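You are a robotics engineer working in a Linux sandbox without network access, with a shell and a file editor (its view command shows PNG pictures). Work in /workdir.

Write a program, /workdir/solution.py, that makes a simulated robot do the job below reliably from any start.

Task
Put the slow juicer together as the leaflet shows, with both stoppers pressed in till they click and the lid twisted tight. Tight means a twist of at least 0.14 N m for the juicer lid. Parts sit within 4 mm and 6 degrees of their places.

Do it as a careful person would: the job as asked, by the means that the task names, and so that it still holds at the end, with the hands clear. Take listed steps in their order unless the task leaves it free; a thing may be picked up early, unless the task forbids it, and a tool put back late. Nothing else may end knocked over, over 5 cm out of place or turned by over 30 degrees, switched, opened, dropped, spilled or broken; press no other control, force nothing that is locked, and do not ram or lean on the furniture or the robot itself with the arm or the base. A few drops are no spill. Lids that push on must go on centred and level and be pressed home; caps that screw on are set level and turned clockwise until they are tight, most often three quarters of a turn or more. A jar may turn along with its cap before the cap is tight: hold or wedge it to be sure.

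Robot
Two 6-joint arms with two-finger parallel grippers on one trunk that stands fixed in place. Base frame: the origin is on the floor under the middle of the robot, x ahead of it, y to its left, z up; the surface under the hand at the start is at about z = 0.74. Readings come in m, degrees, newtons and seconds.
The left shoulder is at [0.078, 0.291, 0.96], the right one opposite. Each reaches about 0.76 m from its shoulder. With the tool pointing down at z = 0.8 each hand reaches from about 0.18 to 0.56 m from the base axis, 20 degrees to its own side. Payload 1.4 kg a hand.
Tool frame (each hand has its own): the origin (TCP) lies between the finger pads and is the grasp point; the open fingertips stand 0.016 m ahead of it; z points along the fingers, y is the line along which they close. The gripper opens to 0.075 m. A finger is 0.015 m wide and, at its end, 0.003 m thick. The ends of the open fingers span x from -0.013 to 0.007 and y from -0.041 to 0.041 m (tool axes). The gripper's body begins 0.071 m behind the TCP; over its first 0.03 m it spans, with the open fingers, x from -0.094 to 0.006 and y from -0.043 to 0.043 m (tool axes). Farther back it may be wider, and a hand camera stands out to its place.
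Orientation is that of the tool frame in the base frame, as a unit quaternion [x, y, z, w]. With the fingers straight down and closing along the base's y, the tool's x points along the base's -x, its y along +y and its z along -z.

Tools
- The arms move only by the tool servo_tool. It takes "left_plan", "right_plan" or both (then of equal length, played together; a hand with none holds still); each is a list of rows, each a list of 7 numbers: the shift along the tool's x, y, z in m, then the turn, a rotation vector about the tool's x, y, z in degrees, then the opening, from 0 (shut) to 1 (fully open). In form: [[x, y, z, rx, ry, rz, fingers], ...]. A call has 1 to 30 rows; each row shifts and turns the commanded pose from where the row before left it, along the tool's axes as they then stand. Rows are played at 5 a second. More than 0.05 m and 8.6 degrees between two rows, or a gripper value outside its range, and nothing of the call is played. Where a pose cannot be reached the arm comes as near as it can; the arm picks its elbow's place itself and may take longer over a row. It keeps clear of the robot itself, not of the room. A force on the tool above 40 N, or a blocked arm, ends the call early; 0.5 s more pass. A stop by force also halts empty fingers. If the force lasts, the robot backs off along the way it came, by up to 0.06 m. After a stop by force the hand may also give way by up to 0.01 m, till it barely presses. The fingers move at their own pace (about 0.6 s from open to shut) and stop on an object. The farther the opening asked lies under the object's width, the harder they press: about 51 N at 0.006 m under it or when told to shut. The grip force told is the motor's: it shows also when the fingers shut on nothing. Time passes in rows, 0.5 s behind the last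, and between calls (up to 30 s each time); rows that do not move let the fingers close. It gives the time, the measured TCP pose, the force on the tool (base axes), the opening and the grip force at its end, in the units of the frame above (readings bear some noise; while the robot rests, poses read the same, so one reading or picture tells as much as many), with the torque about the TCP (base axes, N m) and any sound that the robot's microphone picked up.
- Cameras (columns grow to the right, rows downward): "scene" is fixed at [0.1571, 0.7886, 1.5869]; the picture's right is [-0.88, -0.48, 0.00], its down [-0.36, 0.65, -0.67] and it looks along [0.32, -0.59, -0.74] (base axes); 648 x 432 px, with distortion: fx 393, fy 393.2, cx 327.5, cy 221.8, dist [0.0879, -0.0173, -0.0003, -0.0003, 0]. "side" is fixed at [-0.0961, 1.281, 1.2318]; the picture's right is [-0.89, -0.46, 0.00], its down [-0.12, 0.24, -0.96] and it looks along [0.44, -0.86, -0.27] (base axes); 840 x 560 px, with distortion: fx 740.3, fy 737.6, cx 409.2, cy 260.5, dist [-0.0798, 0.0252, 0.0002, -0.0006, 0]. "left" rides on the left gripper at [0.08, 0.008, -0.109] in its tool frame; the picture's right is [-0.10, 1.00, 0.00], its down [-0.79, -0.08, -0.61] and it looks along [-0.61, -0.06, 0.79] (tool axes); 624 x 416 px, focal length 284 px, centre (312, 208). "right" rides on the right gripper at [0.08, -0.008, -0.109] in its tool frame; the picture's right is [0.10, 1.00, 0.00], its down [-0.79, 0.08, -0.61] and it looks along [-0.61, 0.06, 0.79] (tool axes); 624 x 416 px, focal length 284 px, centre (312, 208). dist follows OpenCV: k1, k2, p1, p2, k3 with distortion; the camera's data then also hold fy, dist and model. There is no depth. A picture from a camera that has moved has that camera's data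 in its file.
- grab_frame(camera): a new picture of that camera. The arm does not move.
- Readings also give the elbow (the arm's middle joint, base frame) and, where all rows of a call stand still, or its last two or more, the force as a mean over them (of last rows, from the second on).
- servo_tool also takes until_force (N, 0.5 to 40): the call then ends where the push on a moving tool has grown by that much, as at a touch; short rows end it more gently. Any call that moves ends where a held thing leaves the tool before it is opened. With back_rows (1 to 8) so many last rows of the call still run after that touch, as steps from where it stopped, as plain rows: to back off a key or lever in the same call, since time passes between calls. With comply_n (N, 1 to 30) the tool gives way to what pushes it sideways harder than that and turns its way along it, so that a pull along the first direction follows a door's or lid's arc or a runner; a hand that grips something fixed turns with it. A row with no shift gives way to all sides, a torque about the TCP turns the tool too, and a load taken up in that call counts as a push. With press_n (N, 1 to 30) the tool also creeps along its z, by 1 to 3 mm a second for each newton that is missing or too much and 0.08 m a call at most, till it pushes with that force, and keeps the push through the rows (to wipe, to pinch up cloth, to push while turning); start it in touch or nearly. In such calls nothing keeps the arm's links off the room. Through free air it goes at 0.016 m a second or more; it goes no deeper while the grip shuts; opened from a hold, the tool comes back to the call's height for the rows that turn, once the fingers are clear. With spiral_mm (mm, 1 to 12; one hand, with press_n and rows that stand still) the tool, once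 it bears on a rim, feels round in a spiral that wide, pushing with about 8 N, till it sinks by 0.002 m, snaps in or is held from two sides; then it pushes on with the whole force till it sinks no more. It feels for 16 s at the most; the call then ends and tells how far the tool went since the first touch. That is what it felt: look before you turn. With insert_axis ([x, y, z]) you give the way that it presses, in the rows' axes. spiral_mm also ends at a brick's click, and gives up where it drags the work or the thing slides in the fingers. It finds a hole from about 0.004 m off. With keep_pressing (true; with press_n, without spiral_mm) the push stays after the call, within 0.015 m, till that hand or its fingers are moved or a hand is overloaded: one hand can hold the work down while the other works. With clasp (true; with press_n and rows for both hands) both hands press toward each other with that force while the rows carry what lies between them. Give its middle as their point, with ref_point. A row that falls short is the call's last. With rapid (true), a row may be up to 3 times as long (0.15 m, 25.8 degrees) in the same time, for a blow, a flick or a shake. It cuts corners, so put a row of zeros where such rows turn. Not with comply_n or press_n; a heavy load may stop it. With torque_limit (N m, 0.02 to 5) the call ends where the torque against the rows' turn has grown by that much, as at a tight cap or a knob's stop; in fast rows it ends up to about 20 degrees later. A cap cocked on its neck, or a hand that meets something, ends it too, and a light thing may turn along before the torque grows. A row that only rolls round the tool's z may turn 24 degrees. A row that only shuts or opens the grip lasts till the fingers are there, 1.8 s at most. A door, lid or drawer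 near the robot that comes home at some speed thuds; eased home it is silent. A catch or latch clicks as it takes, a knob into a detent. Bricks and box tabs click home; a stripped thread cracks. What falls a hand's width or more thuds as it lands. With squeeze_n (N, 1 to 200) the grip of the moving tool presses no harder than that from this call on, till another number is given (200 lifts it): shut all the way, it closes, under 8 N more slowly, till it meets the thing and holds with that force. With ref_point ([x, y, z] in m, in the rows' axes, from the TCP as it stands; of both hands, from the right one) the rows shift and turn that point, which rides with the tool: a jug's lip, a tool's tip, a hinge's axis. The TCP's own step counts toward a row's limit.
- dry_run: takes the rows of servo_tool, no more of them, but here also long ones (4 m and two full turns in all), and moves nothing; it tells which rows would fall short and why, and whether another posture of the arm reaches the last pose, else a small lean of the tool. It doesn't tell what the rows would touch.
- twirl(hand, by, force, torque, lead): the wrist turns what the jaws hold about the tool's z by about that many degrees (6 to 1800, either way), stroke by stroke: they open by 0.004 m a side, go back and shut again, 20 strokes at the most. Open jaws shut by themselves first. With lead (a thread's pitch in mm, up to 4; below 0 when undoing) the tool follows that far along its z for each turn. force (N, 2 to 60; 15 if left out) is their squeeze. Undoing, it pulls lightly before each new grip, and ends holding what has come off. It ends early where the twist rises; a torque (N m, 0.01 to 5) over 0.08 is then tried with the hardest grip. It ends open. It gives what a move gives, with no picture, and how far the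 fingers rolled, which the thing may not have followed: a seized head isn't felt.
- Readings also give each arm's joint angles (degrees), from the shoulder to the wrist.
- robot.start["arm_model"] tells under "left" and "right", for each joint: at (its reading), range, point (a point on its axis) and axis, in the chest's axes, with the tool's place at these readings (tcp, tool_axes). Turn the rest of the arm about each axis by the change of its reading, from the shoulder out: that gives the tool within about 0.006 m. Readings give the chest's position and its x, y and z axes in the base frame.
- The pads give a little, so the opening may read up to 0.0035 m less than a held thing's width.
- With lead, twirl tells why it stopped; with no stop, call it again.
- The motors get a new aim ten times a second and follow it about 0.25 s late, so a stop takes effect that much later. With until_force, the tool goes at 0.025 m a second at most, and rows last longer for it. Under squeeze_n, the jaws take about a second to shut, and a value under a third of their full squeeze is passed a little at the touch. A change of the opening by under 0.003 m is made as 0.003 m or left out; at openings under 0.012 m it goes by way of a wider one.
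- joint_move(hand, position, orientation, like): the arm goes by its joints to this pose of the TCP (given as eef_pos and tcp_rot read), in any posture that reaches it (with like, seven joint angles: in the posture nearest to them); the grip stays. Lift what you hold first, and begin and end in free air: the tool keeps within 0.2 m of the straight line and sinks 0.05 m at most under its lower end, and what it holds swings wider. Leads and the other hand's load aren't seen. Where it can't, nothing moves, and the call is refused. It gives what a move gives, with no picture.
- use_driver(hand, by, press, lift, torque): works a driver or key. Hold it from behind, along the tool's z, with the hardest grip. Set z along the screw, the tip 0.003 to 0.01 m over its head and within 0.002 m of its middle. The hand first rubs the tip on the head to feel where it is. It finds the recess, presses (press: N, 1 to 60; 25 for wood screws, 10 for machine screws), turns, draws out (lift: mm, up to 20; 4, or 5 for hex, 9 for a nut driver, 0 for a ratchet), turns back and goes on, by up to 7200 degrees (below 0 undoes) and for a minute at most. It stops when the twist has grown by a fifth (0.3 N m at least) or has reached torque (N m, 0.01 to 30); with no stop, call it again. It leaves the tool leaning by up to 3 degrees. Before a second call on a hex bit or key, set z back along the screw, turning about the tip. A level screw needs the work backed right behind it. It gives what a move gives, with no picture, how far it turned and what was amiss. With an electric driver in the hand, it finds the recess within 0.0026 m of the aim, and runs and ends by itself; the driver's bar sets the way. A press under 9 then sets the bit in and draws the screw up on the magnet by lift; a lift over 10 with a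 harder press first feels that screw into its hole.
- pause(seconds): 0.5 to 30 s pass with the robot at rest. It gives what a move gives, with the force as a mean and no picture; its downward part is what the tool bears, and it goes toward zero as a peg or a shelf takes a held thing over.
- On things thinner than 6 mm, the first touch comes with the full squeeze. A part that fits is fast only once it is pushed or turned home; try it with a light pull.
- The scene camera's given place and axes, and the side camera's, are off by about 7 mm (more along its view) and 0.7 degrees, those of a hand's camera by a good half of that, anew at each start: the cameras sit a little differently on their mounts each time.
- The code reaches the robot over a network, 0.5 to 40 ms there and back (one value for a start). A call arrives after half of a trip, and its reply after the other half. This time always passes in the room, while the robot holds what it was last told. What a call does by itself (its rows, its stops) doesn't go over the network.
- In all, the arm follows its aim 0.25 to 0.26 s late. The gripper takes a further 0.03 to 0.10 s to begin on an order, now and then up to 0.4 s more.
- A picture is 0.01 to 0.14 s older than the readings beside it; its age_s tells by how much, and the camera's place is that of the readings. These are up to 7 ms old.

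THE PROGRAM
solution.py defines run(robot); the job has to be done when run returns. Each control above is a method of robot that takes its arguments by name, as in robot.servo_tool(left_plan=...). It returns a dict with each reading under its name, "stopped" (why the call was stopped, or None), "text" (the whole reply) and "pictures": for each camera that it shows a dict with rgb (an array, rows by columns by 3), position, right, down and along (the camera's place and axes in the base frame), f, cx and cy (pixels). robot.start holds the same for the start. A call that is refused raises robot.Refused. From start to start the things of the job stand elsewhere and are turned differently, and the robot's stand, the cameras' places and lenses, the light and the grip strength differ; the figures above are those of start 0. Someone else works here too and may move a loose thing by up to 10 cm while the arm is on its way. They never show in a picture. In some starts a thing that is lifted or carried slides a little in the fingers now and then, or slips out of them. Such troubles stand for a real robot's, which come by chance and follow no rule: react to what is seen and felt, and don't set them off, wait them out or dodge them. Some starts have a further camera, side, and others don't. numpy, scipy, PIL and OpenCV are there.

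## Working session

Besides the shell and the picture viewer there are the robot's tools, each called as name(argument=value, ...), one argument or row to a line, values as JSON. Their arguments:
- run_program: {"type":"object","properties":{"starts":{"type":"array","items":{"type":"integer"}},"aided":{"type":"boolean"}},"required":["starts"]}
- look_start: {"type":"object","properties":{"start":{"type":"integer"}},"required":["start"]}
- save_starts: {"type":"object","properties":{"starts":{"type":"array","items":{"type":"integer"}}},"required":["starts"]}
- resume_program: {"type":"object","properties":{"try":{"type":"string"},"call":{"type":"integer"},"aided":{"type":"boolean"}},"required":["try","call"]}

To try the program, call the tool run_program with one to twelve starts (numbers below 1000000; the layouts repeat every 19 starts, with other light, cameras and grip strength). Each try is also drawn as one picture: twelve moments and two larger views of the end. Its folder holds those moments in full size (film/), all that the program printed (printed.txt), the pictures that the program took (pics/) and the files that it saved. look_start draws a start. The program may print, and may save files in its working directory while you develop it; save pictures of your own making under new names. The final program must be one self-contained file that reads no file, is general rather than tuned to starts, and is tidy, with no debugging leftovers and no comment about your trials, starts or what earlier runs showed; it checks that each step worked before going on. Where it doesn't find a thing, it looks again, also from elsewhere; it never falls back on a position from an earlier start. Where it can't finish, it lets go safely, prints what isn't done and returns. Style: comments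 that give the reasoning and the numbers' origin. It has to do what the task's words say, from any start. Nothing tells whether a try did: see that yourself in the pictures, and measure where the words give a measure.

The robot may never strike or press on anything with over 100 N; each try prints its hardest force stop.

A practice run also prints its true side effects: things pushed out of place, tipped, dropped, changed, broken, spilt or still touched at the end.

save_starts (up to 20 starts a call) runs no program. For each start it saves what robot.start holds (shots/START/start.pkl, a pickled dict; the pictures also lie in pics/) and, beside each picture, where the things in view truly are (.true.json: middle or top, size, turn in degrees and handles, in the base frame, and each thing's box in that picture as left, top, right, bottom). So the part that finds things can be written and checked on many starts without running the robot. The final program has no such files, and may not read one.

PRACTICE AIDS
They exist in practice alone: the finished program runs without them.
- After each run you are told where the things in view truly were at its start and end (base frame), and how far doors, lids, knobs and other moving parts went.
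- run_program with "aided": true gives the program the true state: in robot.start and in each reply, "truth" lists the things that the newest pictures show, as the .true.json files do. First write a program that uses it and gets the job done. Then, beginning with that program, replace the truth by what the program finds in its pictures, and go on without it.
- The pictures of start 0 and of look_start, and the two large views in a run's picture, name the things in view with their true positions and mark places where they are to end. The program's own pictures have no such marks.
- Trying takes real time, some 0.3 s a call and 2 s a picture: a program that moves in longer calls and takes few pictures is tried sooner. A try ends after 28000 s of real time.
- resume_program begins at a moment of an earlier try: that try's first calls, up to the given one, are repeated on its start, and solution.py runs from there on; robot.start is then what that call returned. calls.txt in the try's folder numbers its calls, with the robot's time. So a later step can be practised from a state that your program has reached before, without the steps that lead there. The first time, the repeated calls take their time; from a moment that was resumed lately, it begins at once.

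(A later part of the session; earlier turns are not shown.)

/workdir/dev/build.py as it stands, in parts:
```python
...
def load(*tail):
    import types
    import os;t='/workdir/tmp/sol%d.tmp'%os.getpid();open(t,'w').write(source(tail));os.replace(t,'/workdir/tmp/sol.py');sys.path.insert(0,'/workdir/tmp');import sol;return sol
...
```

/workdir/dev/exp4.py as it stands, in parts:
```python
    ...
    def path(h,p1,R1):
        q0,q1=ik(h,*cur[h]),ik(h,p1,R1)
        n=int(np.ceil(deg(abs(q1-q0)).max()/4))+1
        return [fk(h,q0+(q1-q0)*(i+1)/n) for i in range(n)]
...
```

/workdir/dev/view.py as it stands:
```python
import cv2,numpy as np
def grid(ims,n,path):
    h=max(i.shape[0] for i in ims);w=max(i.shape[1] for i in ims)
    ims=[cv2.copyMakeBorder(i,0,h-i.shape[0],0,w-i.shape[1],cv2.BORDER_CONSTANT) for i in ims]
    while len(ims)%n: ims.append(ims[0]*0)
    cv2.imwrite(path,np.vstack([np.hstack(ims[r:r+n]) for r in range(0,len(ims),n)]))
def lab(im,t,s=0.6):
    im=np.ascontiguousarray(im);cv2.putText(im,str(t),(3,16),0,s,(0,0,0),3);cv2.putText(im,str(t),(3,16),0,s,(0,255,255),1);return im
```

View /workdir/tmp/a.png

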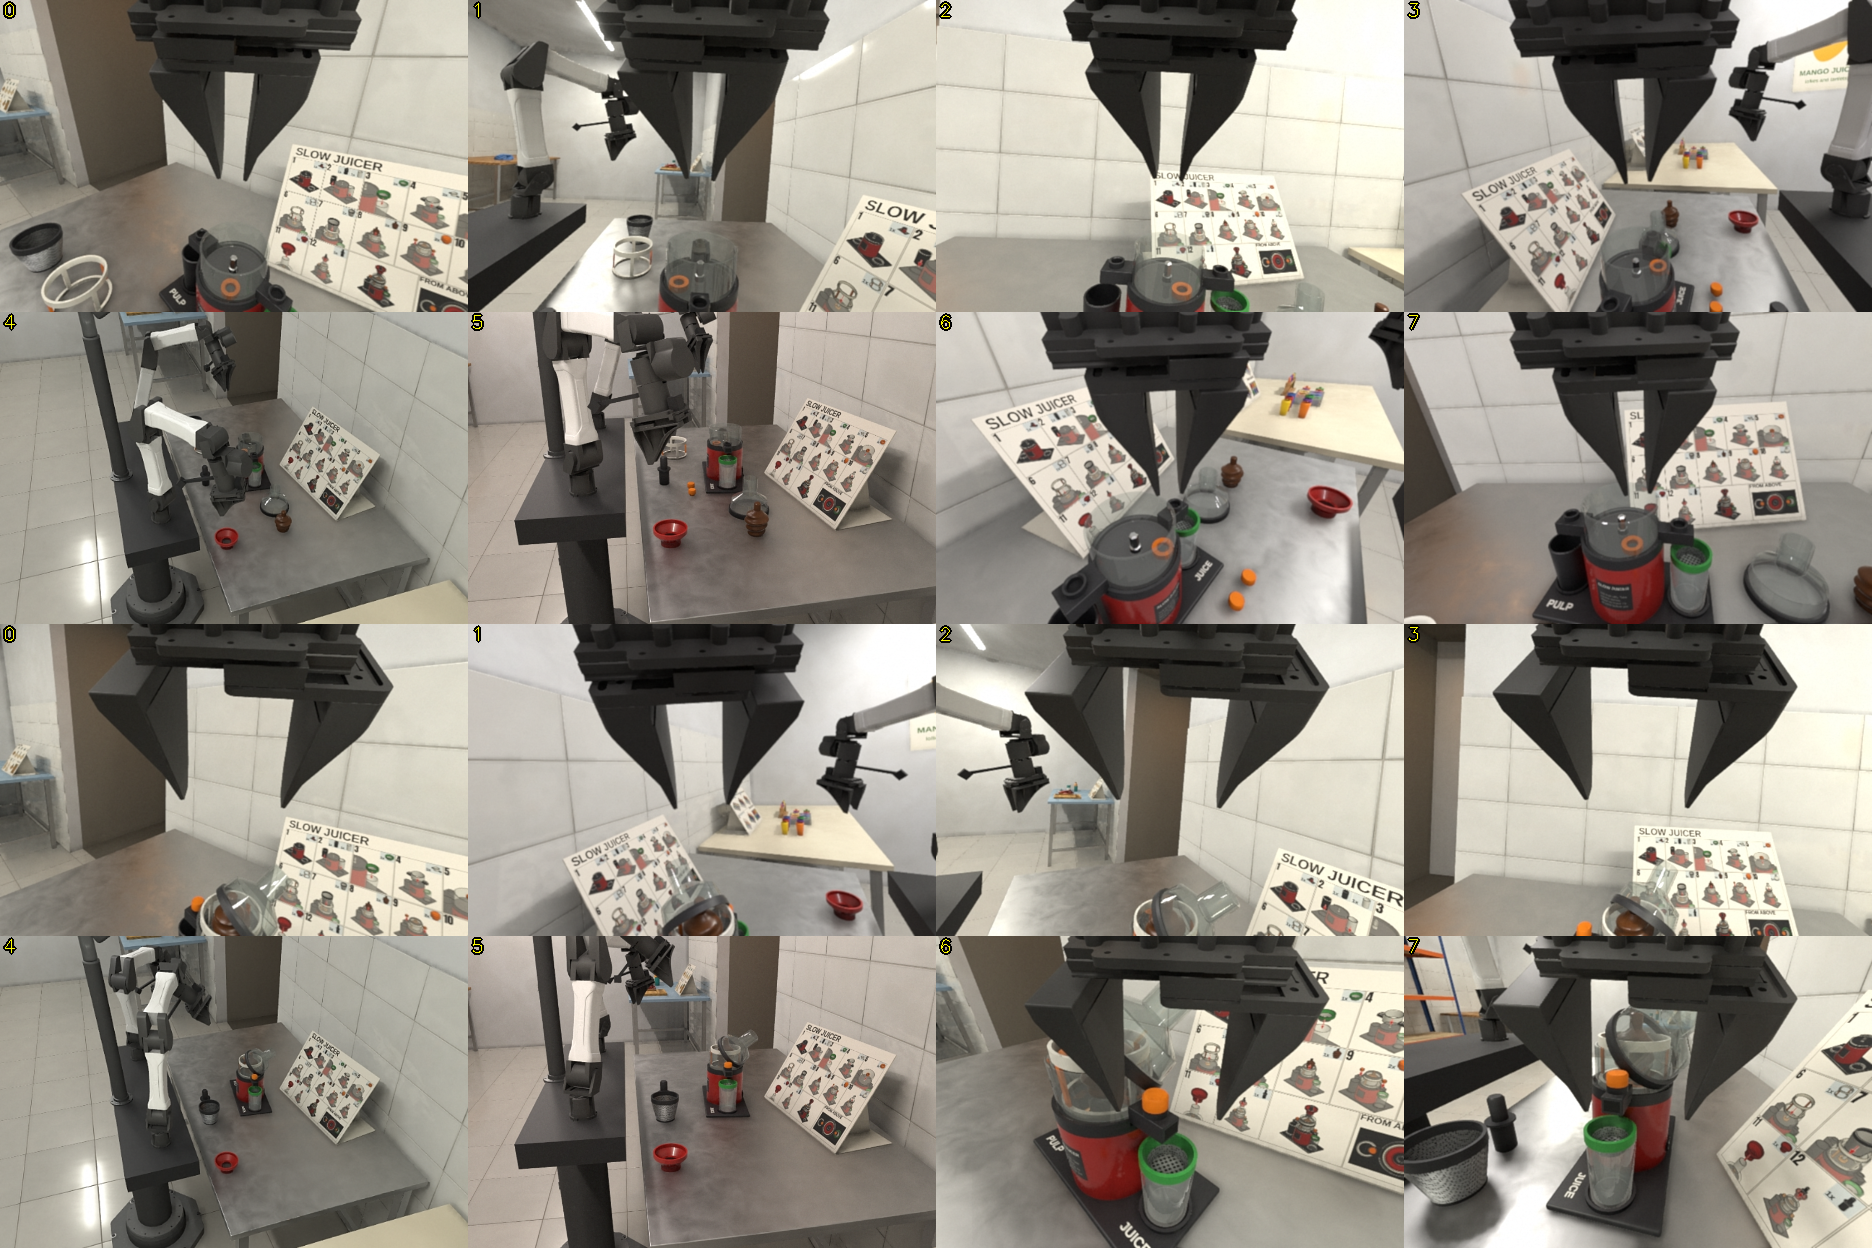

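```bash
cd /workdir && cmp solution.py tmp/final_c.py && echo same && wc -l solution.py && ls runs 2>/dev/null | tail -3; ls; free -m; df -h . | tail -1
```

```text
same
2316 solution.py
078_start263
078_start264
078_start265
dev
pics
runs
shots
solution.py
src
start0
tmp
truthlib.py
               total        used        free      shared  buff/cache   available
Mem:            3984         389        2558          13        1321        3595
Swap:              0           0           0
/dev/vda        252G   22G   60G  27% /
```

run_program(
  starts=[266,267,268,269,270,271],
)

```text
start 266: the program ran to its end; ended at 658 s after 526 calls; force stops 0; side effects: none; picture: runs/079_start266/film.png
truly, at the start (base frame, m): juicer base middle [0.589, 0.145, 0.818], turned -80.0 degrees; juice cup middle [0.389, -0.37, 0.783], turned 37.0 degrees; pulp cup middle [0.348, 0.374, 0.783], turned 19.0 degrees; cup sieve middle [0.416, 0.01, 0.752], turned -77.0 degrees; juicer bowl middle [0.642, 0.453, 0.769], turned -129.0 degrees; shaft seal middle [0.369, -0.072, 0.744], turned -175.0 degrees; wiper cage middle [0.454, 0.376, 0.773], turned -88.0 degrees; juicing screen middle [0.441, 0.55, 0.779], turned 132.0 degrees; auger middle [0.385, 0.232, 0.784], turned -171.0 degrees; hopper middle [0.531, -0.33, 0.762], turned -109.0 degrees; pusher middle [0.494, -0.144, 0.788], turned 0.0 degrees; spout stopper middle [0.431, 0.075, 0.75], turned -13.0 degrees; spout stopper middle [0.328, 0.063, 0.75], turned -126.0 degrees; juicer lid middle [0.62, -0.164, 0.792], turned -167.0 degrees
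truly, at the end (base frame, m): juicer base middle [0.589, 0.145, 0.818], turned -80.0 degrees; juice cup middle [0.606, 0.049, 0.795], turned 106.0 degrees; pulp cup middle [0.573, 0.241, 0.795], turned -51.0 degrees; cup sieve middle [0.606, 0.049, 0.836], turned -68.0 degrees; juicer bowl middle [0.589, 0.145, 0.894], turned -81.0 degrees; wiper cage middle [0.589, 0.145, 0.902], turned -82.0 degrees; juicing screen middle [0.588, 0.145, 0.908], turned 79.0 degrees; auger middle [0.589, 0.145, 0.921], turned 166.0 degrees; hopper middle [0.59, 0.145, 1.027], turned -30.0 degrees; pusher middle [0.59, 0.145, 1.019], turned 38.0 degrees; spout stopper middle [0.577, 0.224, 0.896], turned -30.0 degrees; juicer lid middle [0.589, 0.145, 0.967], turned 41.0 degrees

start 267: the program ran to its end; ended at 1077 s after 780 calls; force stops 0; side effects: none; picture: runs/079_start267/film.png
truly, at the start (base frame, m): juicer base middle [0.55, 0.101, 0.818], turned 5.0 degrees; juice cup middle [0.422, -0.285, 0.783], turned -109.0 degrees; pulp cup middle [0.383, 0.235, 0.783], turned 15.0 degrees; cup sieve middle [0.35, 0.155, 0.752], turned -90.0 degrees; juicer bowl middle [0.602, 0.351, 0.769], turned -140.0 degrees; shaft seal middle [0.329, -0.094, 0.744], turned -48.0 degrees; wiper cage middle [0.406, 0.432, 0.773], turned -82.0 degrees; juicing screen middle [0.414, 0.619, 0.779], turned 107.0 degrees; auger middle [0.42, -0.039, 0.784], turned -65.0 degrees; hopper middle [0.631, -0.296, 0.762], turned 136.0 degrees; pusher middle [0.418, -0.127, 0.788], turned -78.0 degrees; spout stopper middle [0.351, 0.094, 0.75], turned -50.0 degrees; spout stopper middle [0.336, -0.148, 0.75], turned 129.0 degrees; juicer lid middle [0.622, -0.065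, 0.792], turned -91.0 degrees
truly, at the end (base frame, m): juicer base middle [0.516, 0.104, 0.818], turned 4.0 degrees; juice cup middle [0.615, 0.111, 0.795], turned -99.0 degrees; pulp cup middle [0.418, 0.096, 0.795], turned 9.0 degrees; cup sieve middle [0.616, 0.11, 0.836], turned -96.0 degrees; juicer bowl middle [0.515, 0.104, 0.894], turned 3.0 degrees; wiper cage middle [0.515, 0.103, 0.902], turned -177.0 degrees; juicing screen middle [0.516, 0.103, 0.908], turned 30.0 degrees; auger middle [0.516, 0.104, 0.921], turned -48.0 degrees; hopper middle [0.515, 0.104, 1.027], turned -173.0 degrees; pusher middle [0.516, 0.104, 1.019], turned -108.0 degrees; spout stopper middle [0.435, 0.1, 0.896], turned -17.0 degrees; spout stopper middle [0.595, 0.108, 0.896], turned -169.0 degrees; juicer lid middle [0.515, 0.104, 0.967], turned 92.0 degrees

start 268: the program ran to its end; ended at 685 s after 546 calls; force stops 0; side effects: none; picture: runs/079_start268/film.png
truly, at the start (base frame, m): juicer base middle [0.427, -0.013, 0.818], turned 178.0 degrees; juice cup middle [0.338, -0.319, 0.783], turned -7.0 degrees; pulp cup middle [0.233, 0.068, 0.783], turned -161.0 degrees; cup sieve middle [0.394, -0.155, 0.752], turned 126.0 degrees; juicer bowl middle [0.57, 0.186, 0.769], turned 164.0 degrees; shaft seal middle [0.232, -0.115, 0.744], turned 64.0 degrees; wiper cage middle [0.371, 0.178, 0.773], turned -109.0 degrees; juicing screen middle [0.257, 0.319, 0.779], turned 79.0 degrees; auger middle [0.222, -0.224, 0.784], turned -154.0 degrees; hopper middle [0.415, -0.494, 0.762], turned 29.0 degrees; pusher middle [0.529, -0.512, 0.788], turned 108.0 degrees; spout stopper middle [0.289, -0.456, 0.75], turned 8.0 degrees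; spout stopper middle [0.24, -0.374, 0.75], turned 159.0 degrees; juicer lid middle [0.456, -0.285, 0.792], turned -169.0 degrees
truly, at the end (base frame, m): juicer base middle [0.427, -0.013, 0.818], turned 178.0 degrees; juice cup middle [0.33, -0.008, 0.795], turned 12.0 degrees; pulp cup middle [0.526, -0.017, 0.795], turned 169.0 degrees; cup sieve middle [0.329, -0.008, 0.836], turned 134.0 degrees; juicer bowl middle [0.427, -0.012, 0.894], turned 177.0 degrees; wiper cage middle [0.427, -0.013, 0.902], turned 178.0 degrees; juicing screen middle [0.425, -0.013, 0.908], turned 64.0 degrees; auger middle [0.427, -0.012, 0.922], turned -117.0 degrees; hopper middle [0.427, -0.012, 1.027], turned 102.0 degrees; pusher middle [0.428, -0.011, 1.019], turned 160.0 degrees; spout stopper middle [0.347, -0.008, 0.896], turned 66.0 degrees; spout stopper middle [0.507, -0.017, 0.896], turned -104.0 degrees; juicer lid middle [0.427, -0.012, 0.967], turned 49.0 degrees

start 269: the program ran to its end; ended at 812 s after 590 calls; force stops 0; side effects: none; picture: runs/079_start269/film.png
truly, at the start (base frame, m): juicer base middle [0.591, 0.053, 0.818], turned 81.0 degrees; juice cup middle [0.537, -0.389, 0.783], turned 9.0 degrees; pulp cup middle [0.364, 0.409, 0.783], turned 143.0 degrees; cup sieve middle [0.365, 0.072, 0.752], turned 155.0 degrees; juicer bowl middle [0.635, 0.39, 0.769], turned 83.0 degrees; shaft seal middle [0.396, 0.172, 0.744], turned 93.0 degrees; wiper cage middle [0.472, 0.267, 0.773], turned 1.0 degrees; juicing screen middle [0.488, 0.419, 0.779], turned -59.0 degrees; auger middle [0.411, -0.051, 0.784], turned -10.0 degrees; hopper middle [0.674, -0.428, 0.762], turned 18.0 degrees; pusher middle [0.482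, -0.238, 0.788], turned -87.0 degrees; spout stopper middle [0.457, 0.132, 0.75], turned 123.0 degrees; spout stopper middle [0.37, -0.132, 0.75], turned 34.0 degrees; juicer lid middle [0.655, -0.26, 0.792], turned 88.0 degrees
truly, at the end (base frame, m): juicer base middle [0.568, 0.058, 0.818], turned 92.0 degrees; juice cup middle [0.566, 0.155, 0.795], turned 32.0 degrees; pulp cup middle [0.572, -0.04, 0.795], turned 126.0 degrees; cup sieve middle [0.565, 0.155, 0.836], turned 137.0 degrees; juicer bowl middle [0.569, 0.057, 0.894], turned 92.0 degrees; wiper cage middle [0.57, 0.057, 0.902], turned -88.0 degrees; juicing screen middle [0.569, 0.057, 0.908], turned -97.0 degrees; auger middle [0.569, 0.058, 0.922], turned -22.0 degrees; hopper middle [0.57, 0.057, 1.027], turned 65.0 degrees; pusher middle [0.57, 0.057, 1.019], turned -65.0 degrees; spout stopper middle [0.572, -0.023, 0.896], turned 135.0 degrees; spout stopper middle [0.566, 0.137, 0.896], turned 26.0 degrees; juicer lid middle [0.569, 0.057, 0.967], turned -70.0 degrees

start 270: the program ran to its end; ended at 639 s after 507 calls; force stops 0; side effects: none; picture: runs/079_start270/film.png
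truly, at the start (base frame, m): juicer base middle [0.497, 0.002, 0.818], turned -98.0 degrees; juice cup middle [0.268, -0.164, 0.783], turned -89.0 degrees; pulp cup middle [0.318, 0.107, 0.783], turned 165.0 degrees; cup sieve middle [0.341, -0.293, 0.752], turned -97.0 degrees; juicer bowl middle [0.554, 0.313, 0.769], turned -12.0 degrees; shaft seal middle [0.315, -0.086, 0.744], turned 168.0 degrees; wiper cage middle [0.353, 0.253, 0.773], turned -81.0 degrees; juicing screen middle [0.342, 0.417, 0.779], turned 113.0 degrees; auger middle [0.495, -0.375, 0.784], turned -95.0 degrees; hopper middle [0.27, -0.387, 0.762], turned -87.0 degrees; pusher middle [0.289, -0.016, 0.788], turned 177.0 degrees; spout stopper middle [0.371, -0.071, 0.75], turned 48.0 degrees; spout stopper middle [0.367, -0.119, 0.75], turned -19.0 degrees; juicer lid middle [0.512, -0.252, 0.792], turned 100.0 degrees
truly, at the end (base frame, m): juicer base middle [0.497, 0.002, 0.818], turned -98.0 degrees; juice cup middle [0.485, -0.095, 0.795], turned -65.0 degrees; pulp cup middle [0.511, 0.099, 0.795], turned 127.0 degrees; cup sieve middle [0.483, -0.095, 0.836], turned -45.0 degrees; juicer bowl middle [0.497, 0.002, 0.894], turned -99.0 degrees; wiper cage middle [0.497, 0.001, 0.902], turned -99.0 degrees; juicing screen middle [0.498, 0.001, 0.908], turned 61.0 degrees; auger middle [0.497, 0.002, 0.922], turned -92.0 degrees; hopper middle [0.497, 0.001, 1.027], turned 12.0 degrees; pusher middle [0.496, 0.002, 1.019], turned 147.0 degrees; spout stopper middle [0.509, 0.081, 0.896], turned 21.0 degrees; spout stopper middle [0.485, -0.077, 0.896], turned 11.0 degrees; juicer lid middle [0.497, 0.002, 0.967], turned -49.0 degrees

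start 271: the program ran to its end; ended at 709 s after 564 calls; force stops 0; side effects: none; picture: runs/079_start271/film.png
truly, at the start (base frame, m): juicer base middle [0.49, 0.11, 0.818], turned 1.0 degrees; juice cup middle [0.311, -0.396, 0.783], turned 150.0 degrees; pulp cup middle [0.204, 0.214, 0.783], turned -94.0 degrees; cup sieve middle [0.27, 0.073, 0.752], turned -157.0 degrees; juicer bowl middle [0.554, 0.325, 0.769], turned 171.0 degrees; shaft seal middle [0.2, -0.026, 0.744], turned 122.0 degrees; wiper cage middle [0.304, 0.252, 0.773], turned -89.0 degrees; juicing screen middle [0.243, 0.396, 0.779], turned -152.0 degrees; auger middle [0.274, -0.27, 0.784], turned 81.0 degrees; hopper middle [0.512, -0.36, 0.762], turned -1.0 degrees; pusher middle [0.53, -0.256, 0.788], turned 153.0 degrees; spout stopper middle [0.314, 0.161, 0.75], turned -65.0 degrees; spout stopper middle [0.401, 0.002, 0.75], turned 139.0 degrees; juicer lid middle [0.453, -0.114, 0.792], turned -4.0 degrees
truly, at the end (base frame, m): juicer base middle [0.49, 0.11, 0.818], turned 1.0 degrees; juice cup middle [0.589, 0.112, 0.795], turned 173.0 degrees; pulp cup middle [0.391, 0.109, 0.795], turned 136.0 degrees; cup sieve middle [0.589, 0.11, 0.836], turned -96.0 degrees; juicer bowl middle [0.49, 0.11, 0.894], turned 0.0 degrees; wiper cage middle [0.49, 0.11, 0.902], turned -180.0 degrees; juicing screen middle [0.49, 0.111, 0.908], turned 143.0 degrees; auger middle [0.49, 0.11, 0.921], turned 124.0 degrees; hopper middle [0.49, 0.11, 1.027], turned 47.0 degrees; pusher middle [0.49, 0.111, 1.019], turned -175.0 degrees; spout stopper middle [0.57, 0.109, 0.896], turned -25.0 degrees; spout stopper middle [0.41, 0.11, 0.896], turned 168.0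 degrees; juicer lid middle [0.49, 0.11, 0.967], turned -154.0 degrees
```

```bash
cd /workdir && for s in 266 267 268 269 270 271; do echo == $s; cat runs/079_start$s/printed.txt; ls runs/079_start$s; done; cat dev/endcheck.py | head -60
```

```text
== 266
calls.txt
film
film.png
pics
printed.txt
solution.py
== 267
calls.txt
film
film.png
pics
printed.txt
solution.py
== 268
calls.txt
film
film.png
pics
printed.txt
solution.py
== 269
calls.txt
film
film.png
pics
printed.txt
solution.py
== 270
calls.txt
film
film.png
pics
printed.txt
solution.py
== 271
calls.txt
film
film.png
pics
printed.txt
solution.py
# crops of seal, stoppers and cups in an unaided run. usage: RUN:x,y,yaw ...
import sys,glob,json,cv2,numpy as np;sys.path.insert(0,'/workdir/dev')
from view import *
ims=[]
for a in sys.argv[1:]:
    run,p=a.split(':');x,y,yaw=map(float,p.split(','));c,s=np.cos(np.radians(yaw)),np.sin(np.radians(yaw))
    fs=sorted(glob.glob(f'/workdir/runs/{run}/pics/*.png'),key=lambda f:int(f.split('/')[-1].split('_')[0]))
    def crop(f,d,z,size):
        j=json.load(open(f[:-3]+'json'));P=np.array([x+c*d,y+s*d,z])-j['position'];P=np.array([j['right'],j['down'],j['along']])@P
        if P[2]<.08: return None,9
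        im=cv2.imread(f);u=P[:2]/P[2]*j['f']+[j['cx'],j['cy']];r=size/P[2]*j['f']
        if min(u)<r*.4 or u[0]>im.shape[1]-r*.4 or u[1]>im.shape[0]-r*.4: return None,9
        im=cv2.resize(cv2.getRectSubPix(im,(int(2*r),)*2,tuple(map(float,u))),(200,200),interpolation=cv2.INTER_CUBIC)
        return np.ascontiguousarray(im[::-1,::-1] if 'left' in f or 'right' in f else im),np.linalg.norm(P)
    def orange(im):
        h=cv2.cvtColor(im[35:165,35:165],cv2.COLOR_BGR2HSV);return ((h[...,0]>8)&(h[...,0]<24)&(h[...,1]>110)&(h[...,2]>75)).mean()
    n=len(fs)
    for d,z,size,sel,far in (0,.873,.05,fs[:n-105],.3),(-.08,.896,.055,fs,.4),(-.08,.896,.055,fs,1.6),(.08,.896,.055,fs,.4),(.08,.896,.055,fs,1.6):
        out=np.zeros((200,200,3),np.uint8)
        for f in sel[::-1]:
            im,r=crop(f,d,z,size)
            if r<far and (far<1 or r>.4) and orange(im)>.04:
                if far>1: im=crop(f,d*1.1,.84,.1)[0]
                if im is None: continue
                out=lab(im,run[9:]+' '+f.split('/')[-1][:-4]);break
        ims.append(out)
grid(ims,5,'/workdir/tmp/a.png')
```

View /workdir/runs/079_start266/film.png

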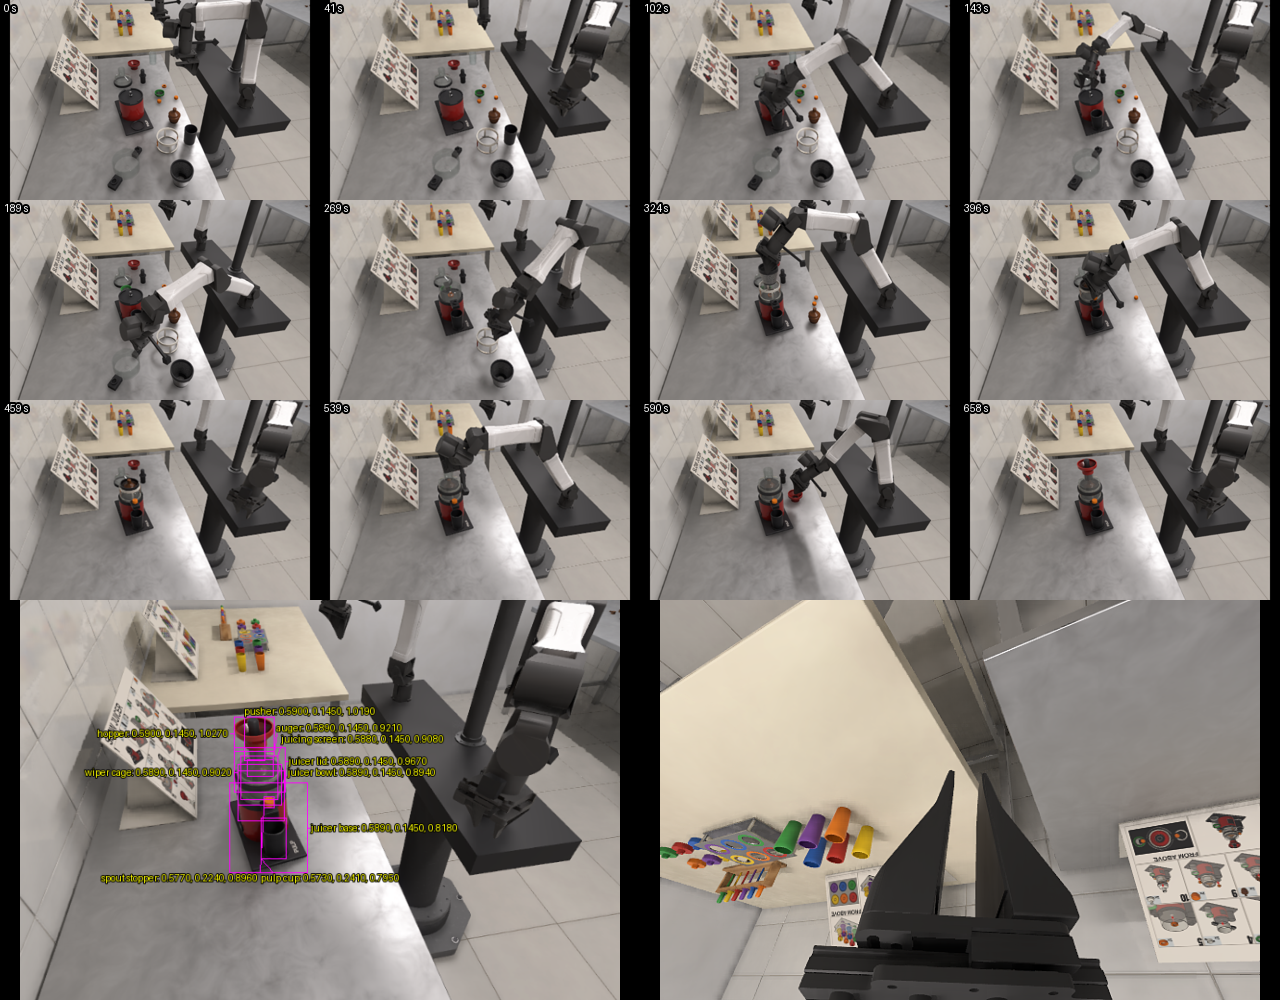

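```bash
cd /workdir && python3 dev/endcheck.py 079_start266:0.589,0.145,-80 079_start267:0.516,0.104,4 079_start268:0.427,-0.013,178 079_start269:0.568,0.058,92 079_start270:0.497,0.002,-98 079_start271:0.49,0.11,1; head -5 runs/079_start267/calls.txt | cut -c1-400
```

```text
1 3.1 s servo_tool
2 6.4 s servo_tool
3 6.5 s grab_frame
4 6.5 s grab_frame
5 9.6 s servo_tool
```

View /workdir/tmp/a.png

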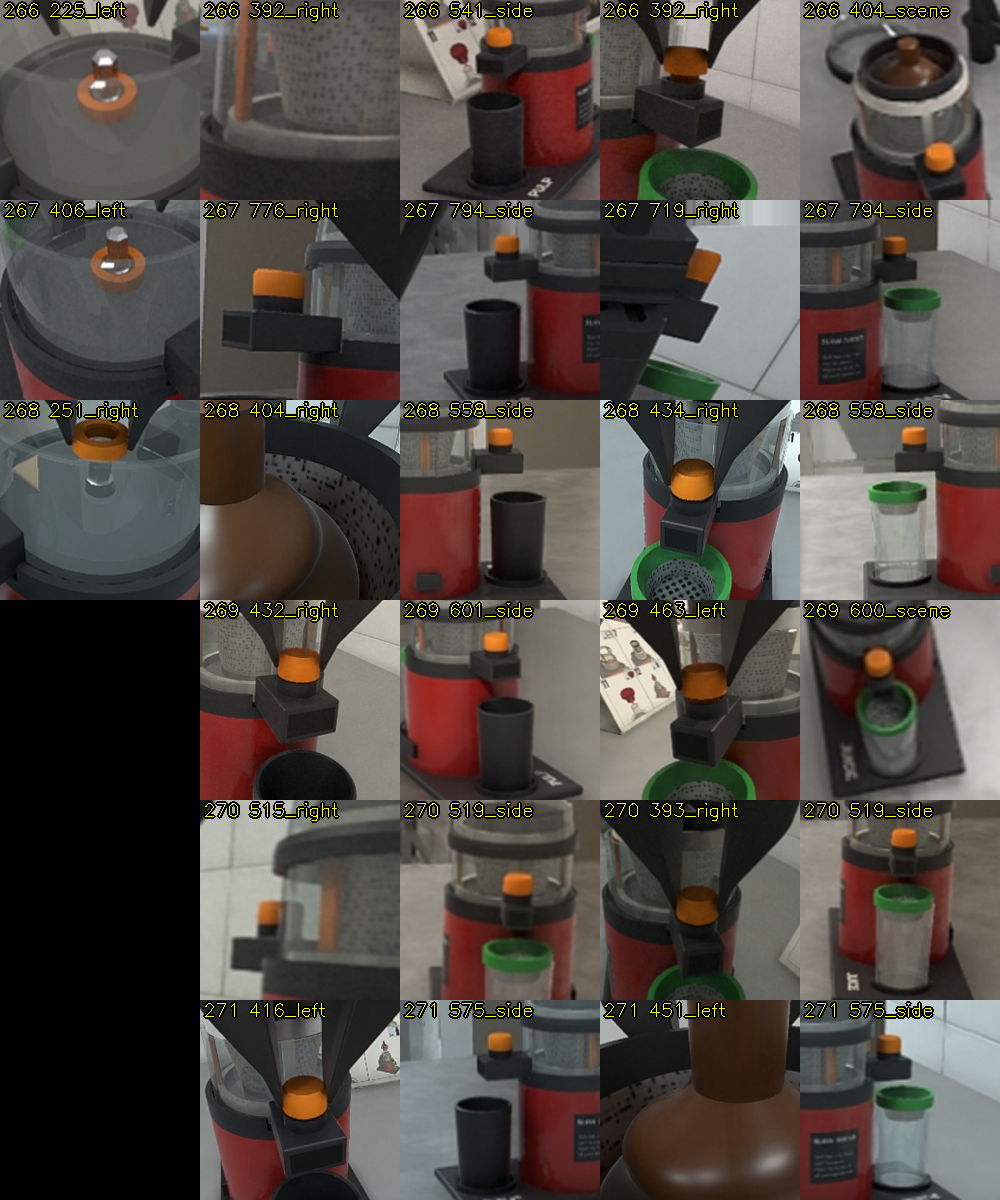

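```bash
cd /workdir && cat > dev/sealcheck.py <<'E'
# last hand pictures that show orange at the shaft's foot before the cage goes in. usage: RUN:x,y ...
import sys,glob,json,cv2,numpy as np;sys.path.insert(0,'/workdir/dev')
from view import *
ims=[]
for a in sys.argv[1:]:
    run,p=a.split(':');x,y=map(float,p.split(',')[:2])
    fs=sorted(glob.glob(f'/workdir/runs/{run}/pics/*.png'),key=lambda f:int(f.split('/')[-1].split('_')[0]))
    got=[]
    for f in fs:
        if not('left' in f or 'right' in f): continue
        j=json.load(open(f[:-3]+'json'));P=np.array([x,y,.873])-j['position'];P=np.array([j['right'],j['down'],j['along']])@P
        if P[2]<.08 or np.linalg.norm(P)>.33: continue
        u=P[:2]/P[2]*j['f']+[j['cx'],j['cy']];r=.05/P[2]*j['f']
        if min(u)<r*.4 or u[0]>624-r*.4 or u[1]>416-r*.4: continue
        im=cv2.resize(cv2.getRectSubPix(cv2.imread(f),(int(2*r),)*2,tuple(map(float,u))),(150,150),interpolation=cv2.INTER_CUBIC)
        h=cv2.cvtColor(im[20:130,20:130],cv2.COLOR_BGR2HSV);o=((h[...,0]>8)&(h[...,0]<24)&(h[...,1]>90)&(h[...,2]>70)).mean()
        k=int(f.split('/')[-1].split('_')[0])
        if o>.015:
            if got and k-got[-1][0]>14 and len(got)>=3: break
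            got.append((k,lab(np.ascontiguousarray(im[::-1,::-1]),run[9:]+' %d'%k)))
    got=[g[1] for g in got[-2:]]
    ims+=got+[np.zeros((150,150,3),np.uint8)]*(2-len(got))
grid(ims,8,'/workdir/tmp/a.png')
E
grep -h "" /dev/null; ls runs/078_start260; python3 - <<'E'
import glob
print(glob.glob('/workdir/runs/078_start260/film/*')[:20])
E
```

```text
calls.txt
film
film.png
pics
printed.txt
solution.py
['/workdir/runs/078_start260/film/11_794s.png', '/workdir/runs/078_start260/film/03_181s.png', '/workdir/runs/078_start260/film/09_631s.png', '/workdir/runs/078_start260/film/06_425s.png', '/workdir/runs/078_start260/film/02_118s.png', '/workdir/runs/078_start260/film/00_0s.png', '/workdir/runs/078_start260/film/04_252s.png', '/workdir/runs/078_start260/film/08_552s.png', '/workdir/runs/078_start260/film/05_340s.png', '/workdir/runs/078_start260/film/10_723s.png', '/workdir/runs/078_start260/film/07_479s.png', '/workdir/runs/078_start260/film/01_42s.png']
```

```bash
cd /workdir && python3 dev/sealcheck.py 079_start266:0.589,0.145,-80 079_start267:0.516,0.104,4 079_start268:0.427,-0.013,178 079_start269:0.568,0.058,92 079_start270:0.497,0.002,-98 079_start271:0.49,0.11,1; grep -n "def " src/i_job.py src/k_run.py
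```

```text
src/i_job.py:10:def confirm(hand, part):
src/i_job.py:17:def confirm_turn(hand, cage):
src/i_job.py:26:def inspect(hand, part):
src/i_job.py:35:def confirm_held(hand, part):
src/i_job.py:43:def approach(part, carry, spare):
src/i_job.py:64:def shut_on(part, carry, squeeze):
src/i_job.py:75:def take(part, carry):
src/i_job.py:83:def descend(part, carry, rest):
src/i_job.py:105:def bring(part, carry):
src/i_job.py:136:def let_go(part, carry):
src/i_job.py:155:def push_seal_home(part, carry):
src/i_job.py:171:def click_stopper(part, carry):
src/i_job.py:184:def strokes(part, carry, stride, count):
src/i_job.py:190:    def tool(angle):
src/i_job.py:193:    def farthest(angle, way):
src/i_job.py:217:def key_auger(part, carry):
src/i_job.py:231:def tighten_lid(part, carry):
src/i_job.py:254:def finish(part, carry):
src/k_run.py:6:def seated(part):
src/k_run.py:17:def judge(part):
src/k_run.py:25:def move(part, carry):
src/k_run.py:51:def release(hand, lower):
src/k_run.py:63:def make_room(part):
src/k_run.py:73:def persist(part, plan, tries=12):
src/k_run.py:100:def plan_first(part):
src/k_run.py:106:def run(robot):
```

View /workdir/tmp/a.png

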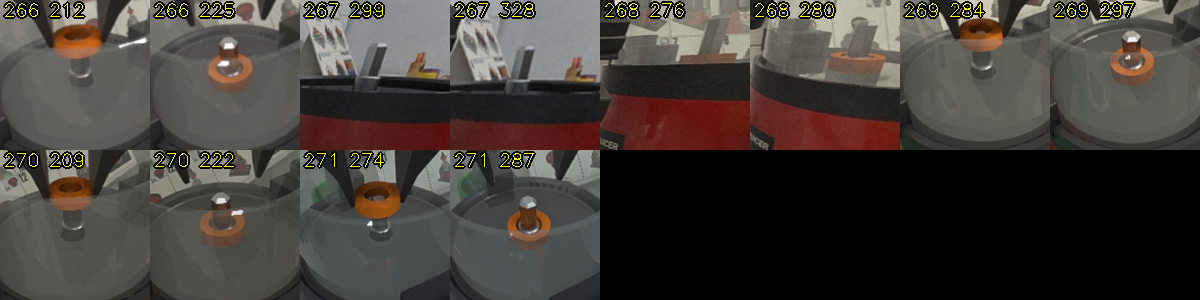

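```bash
cd /workdir && for d in runs/078_* runs/079_*; do echo "$d $(wc -l < $d/calls.txt) $(tail -1 $d/calls.txt) pics $(ls $d/pics/*.png | wc -l) | $(awk '{print $4}' $d/calls.txt | sort | uniq -c | tr '\n' ' ')"; awk 'NF>4' $d/calls.txt | head -5; done; cat src/k_run.py
```

```text
runs/078_start260 617 617 794.5 s servo_tool pics 219 |     215 grab_frame     402 servo_tool 
runs/078_start261 508 508 661.6 s servo_tool pics 184 |     180 grab_frame     328 servo_tool 
runs/078_start262 635 635 841.0 s servo_tool pics 231 |     227 grab_frame     408 servo_tool 
runs/078_start263 525 525 675.9 s servo_tool pics 192 |     188 grab_frame     337 servo_tool 
runs/078_start264 546 546 724.0 s servo_tool pics 205 |     201 grab_frame     345 servo_tool 
runs/078_start265 579 579 742.2 s servo_tool pics 230 |     226 grab_frame     353 servo_tool 
runs/079_start266 526 526 658.1 s servo_tool pics 196 |     192 grab_frame     334 servo_tool 
runs/079_start267 780 780 1076.8 s servo_tool pics 302 |     298 grab_frame     482 servo_tool 
runs/079_start268 546 546 685.1 s servo_tool pics 210 |     206 grab_frame     340 servo_tool 
runs/079_start269 590 590 811.9 s servo_tool pics 212 |     208 grab_frame     382 servo_tool 
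runs/079_start270 507 507 638.9 s servo_tool pics 181 |     177 grab_frame     330 servo_tool 
runs/079_start271 564 564 708.8 s servo_tool pics 207 |     203 grab_frame     361 servo_tool 

# ---------------------------------------------------------------------------
# The job.
# ---------------------------------------------------------------------------

def seated(part):
    """The task allows 4 mm and 6 degrees; the rest is for what the pictures may be off."""
    pose = inv(seat_of(part)) @ part.pose()
    twist = abs(wrap(yaw_of(pose), part.step.period * DEG)) * (part.step.period >= 180)
    # The auger comes to lie right on the seal, so a seal with an edge that isn't quite down is worth another push.
    edge = pose[Z, 3] + part.shape.radius * lean_of(pose)
    proud = part.name == "seal" and edge > (1.2 + 0.3 * part.failures) * MM
    askew = twist > (2.5 + 0.5 * part.failures) * DEG  # tightening the lid turns the cage on by up to 3 degrees
    return norm(pose[:3, 3]) < 3.5 * MM and max(lean_of(pose), twist) < 5 * DEG and not (proud or askew)


def judge(part):
    """Notes whether a part that has just been seen is in its place. From then on it goes along with its support."""
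    if part.name not in FELT and seated(part):
        part.done = True
        if part.parent is None:
            part.put(part.pose(), SEATED, part.world.parts[part.step.support])


def move(part, carry):
    """One carry, to the seat or to another place on the table."""
    origin = part.pose()
    take(part, carry)
    try:
        if stuck(part):
            finish(part, carry._replace(yaw=yaw_of(inv(seat_of(part)) @ part.pose())))
        else:
            bring(part, carry)
    except Lost:
        raise
    except Trouble:
        part.failures += 1
        if part.parent is carry.hand and not stuck(part):
            carry = plan_way_out(part, carry, origin)
            bring(part, carry)
    let_go(part, carry)
    carry.hand.back_off(50 * MM)
    if carry.spot is not None and (part.failures > 1 or has_fallen(part)):  # it may not lie the way it seems to
        relocate(part)
    elif not part.done:
        inspect(carry.hand, part)
        judge(part)
        part.failures += carry.spot is None and not part.done


def release(hand, lower):
    """Gets rid of the load after all else has failed; if it is still held, only once it rests on something."""
    part = hand.load
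    with suppress(Trouble):
        if lower:
            height = apply(part.pose(), part.shape.skin)[:, Z].min() - TABLE
            descend(part, Carry(0, hand, None, 0, 0, raised(part.pose(), -height)), 0)
    part.put(part.pose(), IN_HAND)
    hand.load = None
    hand.fingers(min(hand.gap + 10 * MM, FULL_GAP))


def make_room(part):
    """Moves the nearest loose part aside, if it is so near that it may be in the fingers' way."""
    skin = apply(part.pose(), part.shape.skin)
    gaps = {other: other.shape.distance(apply(inv(other.pose()), skin)).min() for other in part.world.known_parts()
            if other.step and other.parent is None and other is not part}
    if min(gaps.values(), default=1) < 0.04:
        with suppress(Trouble):
            persist(min(gaps, key=gaps.get), plan_aside, 2)


def persist(part, plan, tries=12):
    """Carries a part by that plan till it is in its place, or aside. Mishaps that may repeat count as failures."""
    for _ in range(tries):
        before = part.pose()
        try:
            move(part, plan(part))
            if plan is plan_aside:
                return
        except Trouble as trouble:
            holders = [hand for hand in part.world.arms if hand.load]
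            for hand in holders:
                release(hand, not isinstance(trouble, Lost))
            doubted = part.failures % 4 == 3  # after so many, the part may not lie the way it seems to
            if holders or doubted or isinstance(trouble, Lost) and not spotted(part):
                relocate(part)
            elif not isinstance(trouble, Lost):
                with suppress(Trouble):
                    moved_parts(part.world)
            part.failures += not holders and norm((part.pose() - before)[:3, 3]) < 0.01
            judge(part)
            if isinstance(trouble, NoWay) and plan is not plan_aside and part.failures > 1:
                make_room(part)
        if part.done:
            return
    raise Trouble(f"the {part.name} doesn't get into its place")


def plan_first(part):
    """As long as the base is bare it can be drawn nearer, also when someone has just moved it away."""
    bring_within_reach(part.world)
    return plan_carry(part)


def run(robot):
    world = World(robot)
    try:
        survey(world)
        for number, name in enumerate(STEPS):
            persist(world.parts[name], plan_carry if number else plan_first)
    except Trouble as trouble:
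        print(f"Giving up, as {trouble}. Not done:", ", ".join(name for name in STEPS if not world.parts[name].done))
    for hand in world.arms:
        with suppress(Trouble):
            go_to(hand, *PARKED)
```

View /workdir/runs/079_start267/film.png

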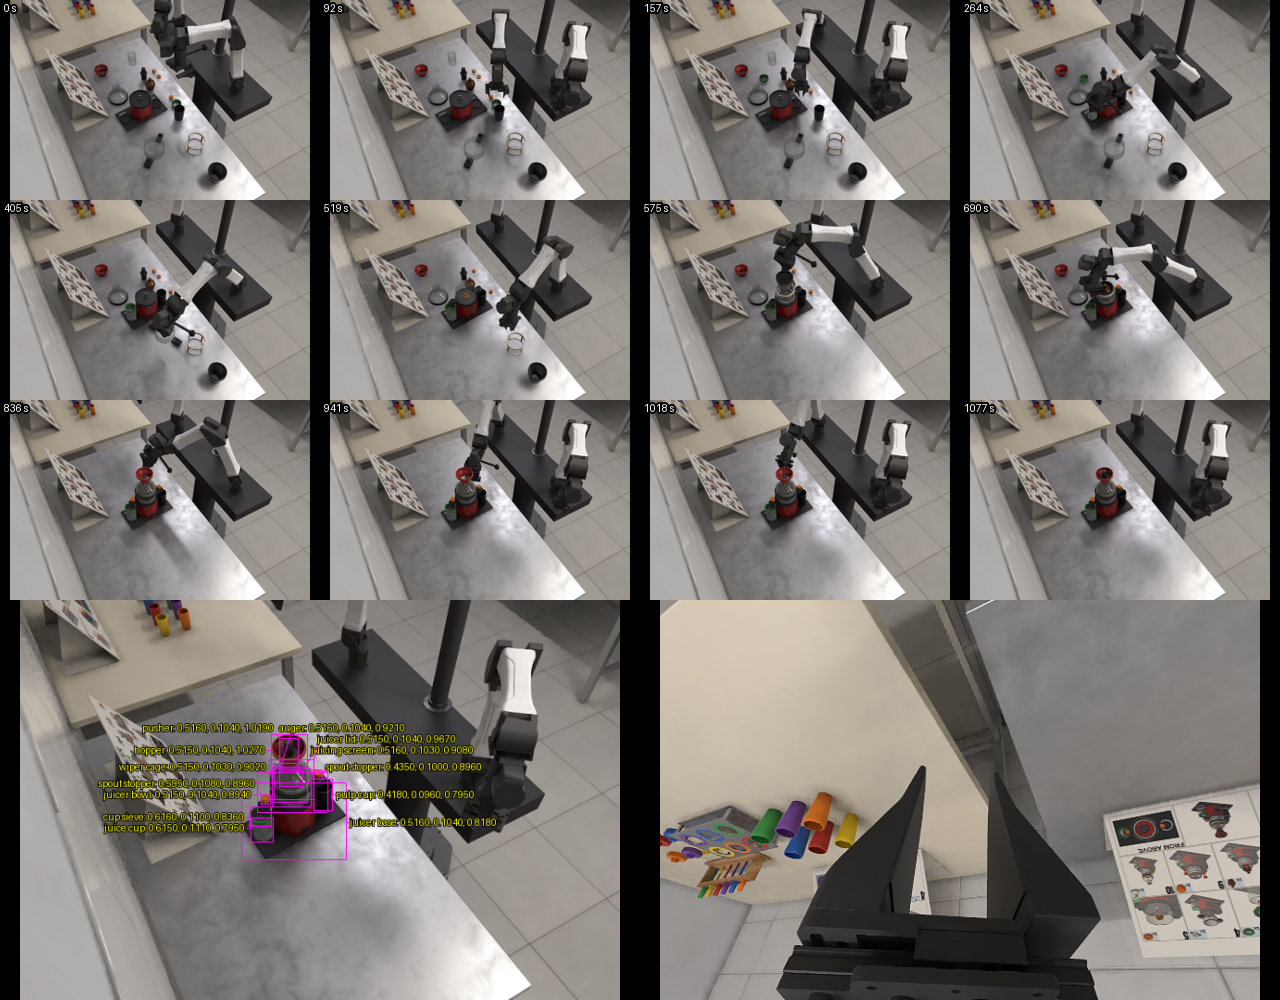

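```bash
cd /workdir && awk '$2>830' runs/079_start267/calls.txt | head -3; ls runs/079_start267/pics/*.png | sed 's/.*\///' | sort -n | tail -70 | tr '\n' ' '; cat dev/upics.py; python3 dev/upics.py 079_start267 "range(670,790)" 8 "(0,624,0,416,0.28)"
```

```text
642 836.0 s servo_tool
643 836.0 s grab_frame
644 836.1 s grab_frame
617_left.png 644_right.png 645_scene.png 646_side.png 648_right.png 651_right.png 655_right.png 657_right.png 658_scene.png 659_side.png 662_right.png 668_right.png 672_right.png 675_left.png 676_scene.png 677_side.png 679_left.png 682_left.png 686_left.png 690_left.png 692_left.png 695_right.png 698_left.png 699_scene.png 700_side.png 702_left.png 704_left.png 708_right.png 709_scene.png 710_side.png 712_right.png 715_right.png 719_right.png 721_right.png 722_scene.png 723_side.png 726_right.png 730_right.png 736_right.png 738_right.png 740_right.png 742_right.png 743_scene.png 744_side.png 746_right.png 748_right.png 750_right.png 751_scene.png 752_side.png 754_right.png 757_right.png 761_right.png 763_right.png 764_scene.png 765_side.png 768_right.png 772_right.png 776_right.png 779_left.png 780_scene.png 781_side.png 783_left.png 786_left.png 790_left.png 792_left.png 793_scene.png 794_side.png 797_left.png 808_left.png 812_left.png # pictures of an unrecorded run by call number
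import sys,glob,cv2;sys.path.insert(0,'dev')
from view import *
run=sys.argv[1];calls=[int(l.split()[0]) for l in open(f'runs/{run}/calls.txt') if 'grab' in l]
fs=[f for f in sorted(glob.glob(f'runs/{run}/pics/*.png')) if not f.split('/')[-1].startswith('000')]
print(len(calls),len(fs))
crop=eval(sys.argv[4]) if len(sys.argv)>4 else (0,624,0,416,1);ims=[]
for c,f in zip(calls,fs):
    if c in eval(sys.argv[2]):
        im=cv2.imread(f)
        if 'left' in f or 'right' in f: im=im[crop[2]:crop[3],crop[0]:crop[1]][::-1,::-1]
        ims.append(lab(cv2.resize(im,None,fx=crop[4],fy=crop[4],interpolation=cv2.INTER_CUBIC),f'{c}'))
grid(ims,int(sys.argv[3]),'tmp/a.png');print(len(ims))
298 298
45
```

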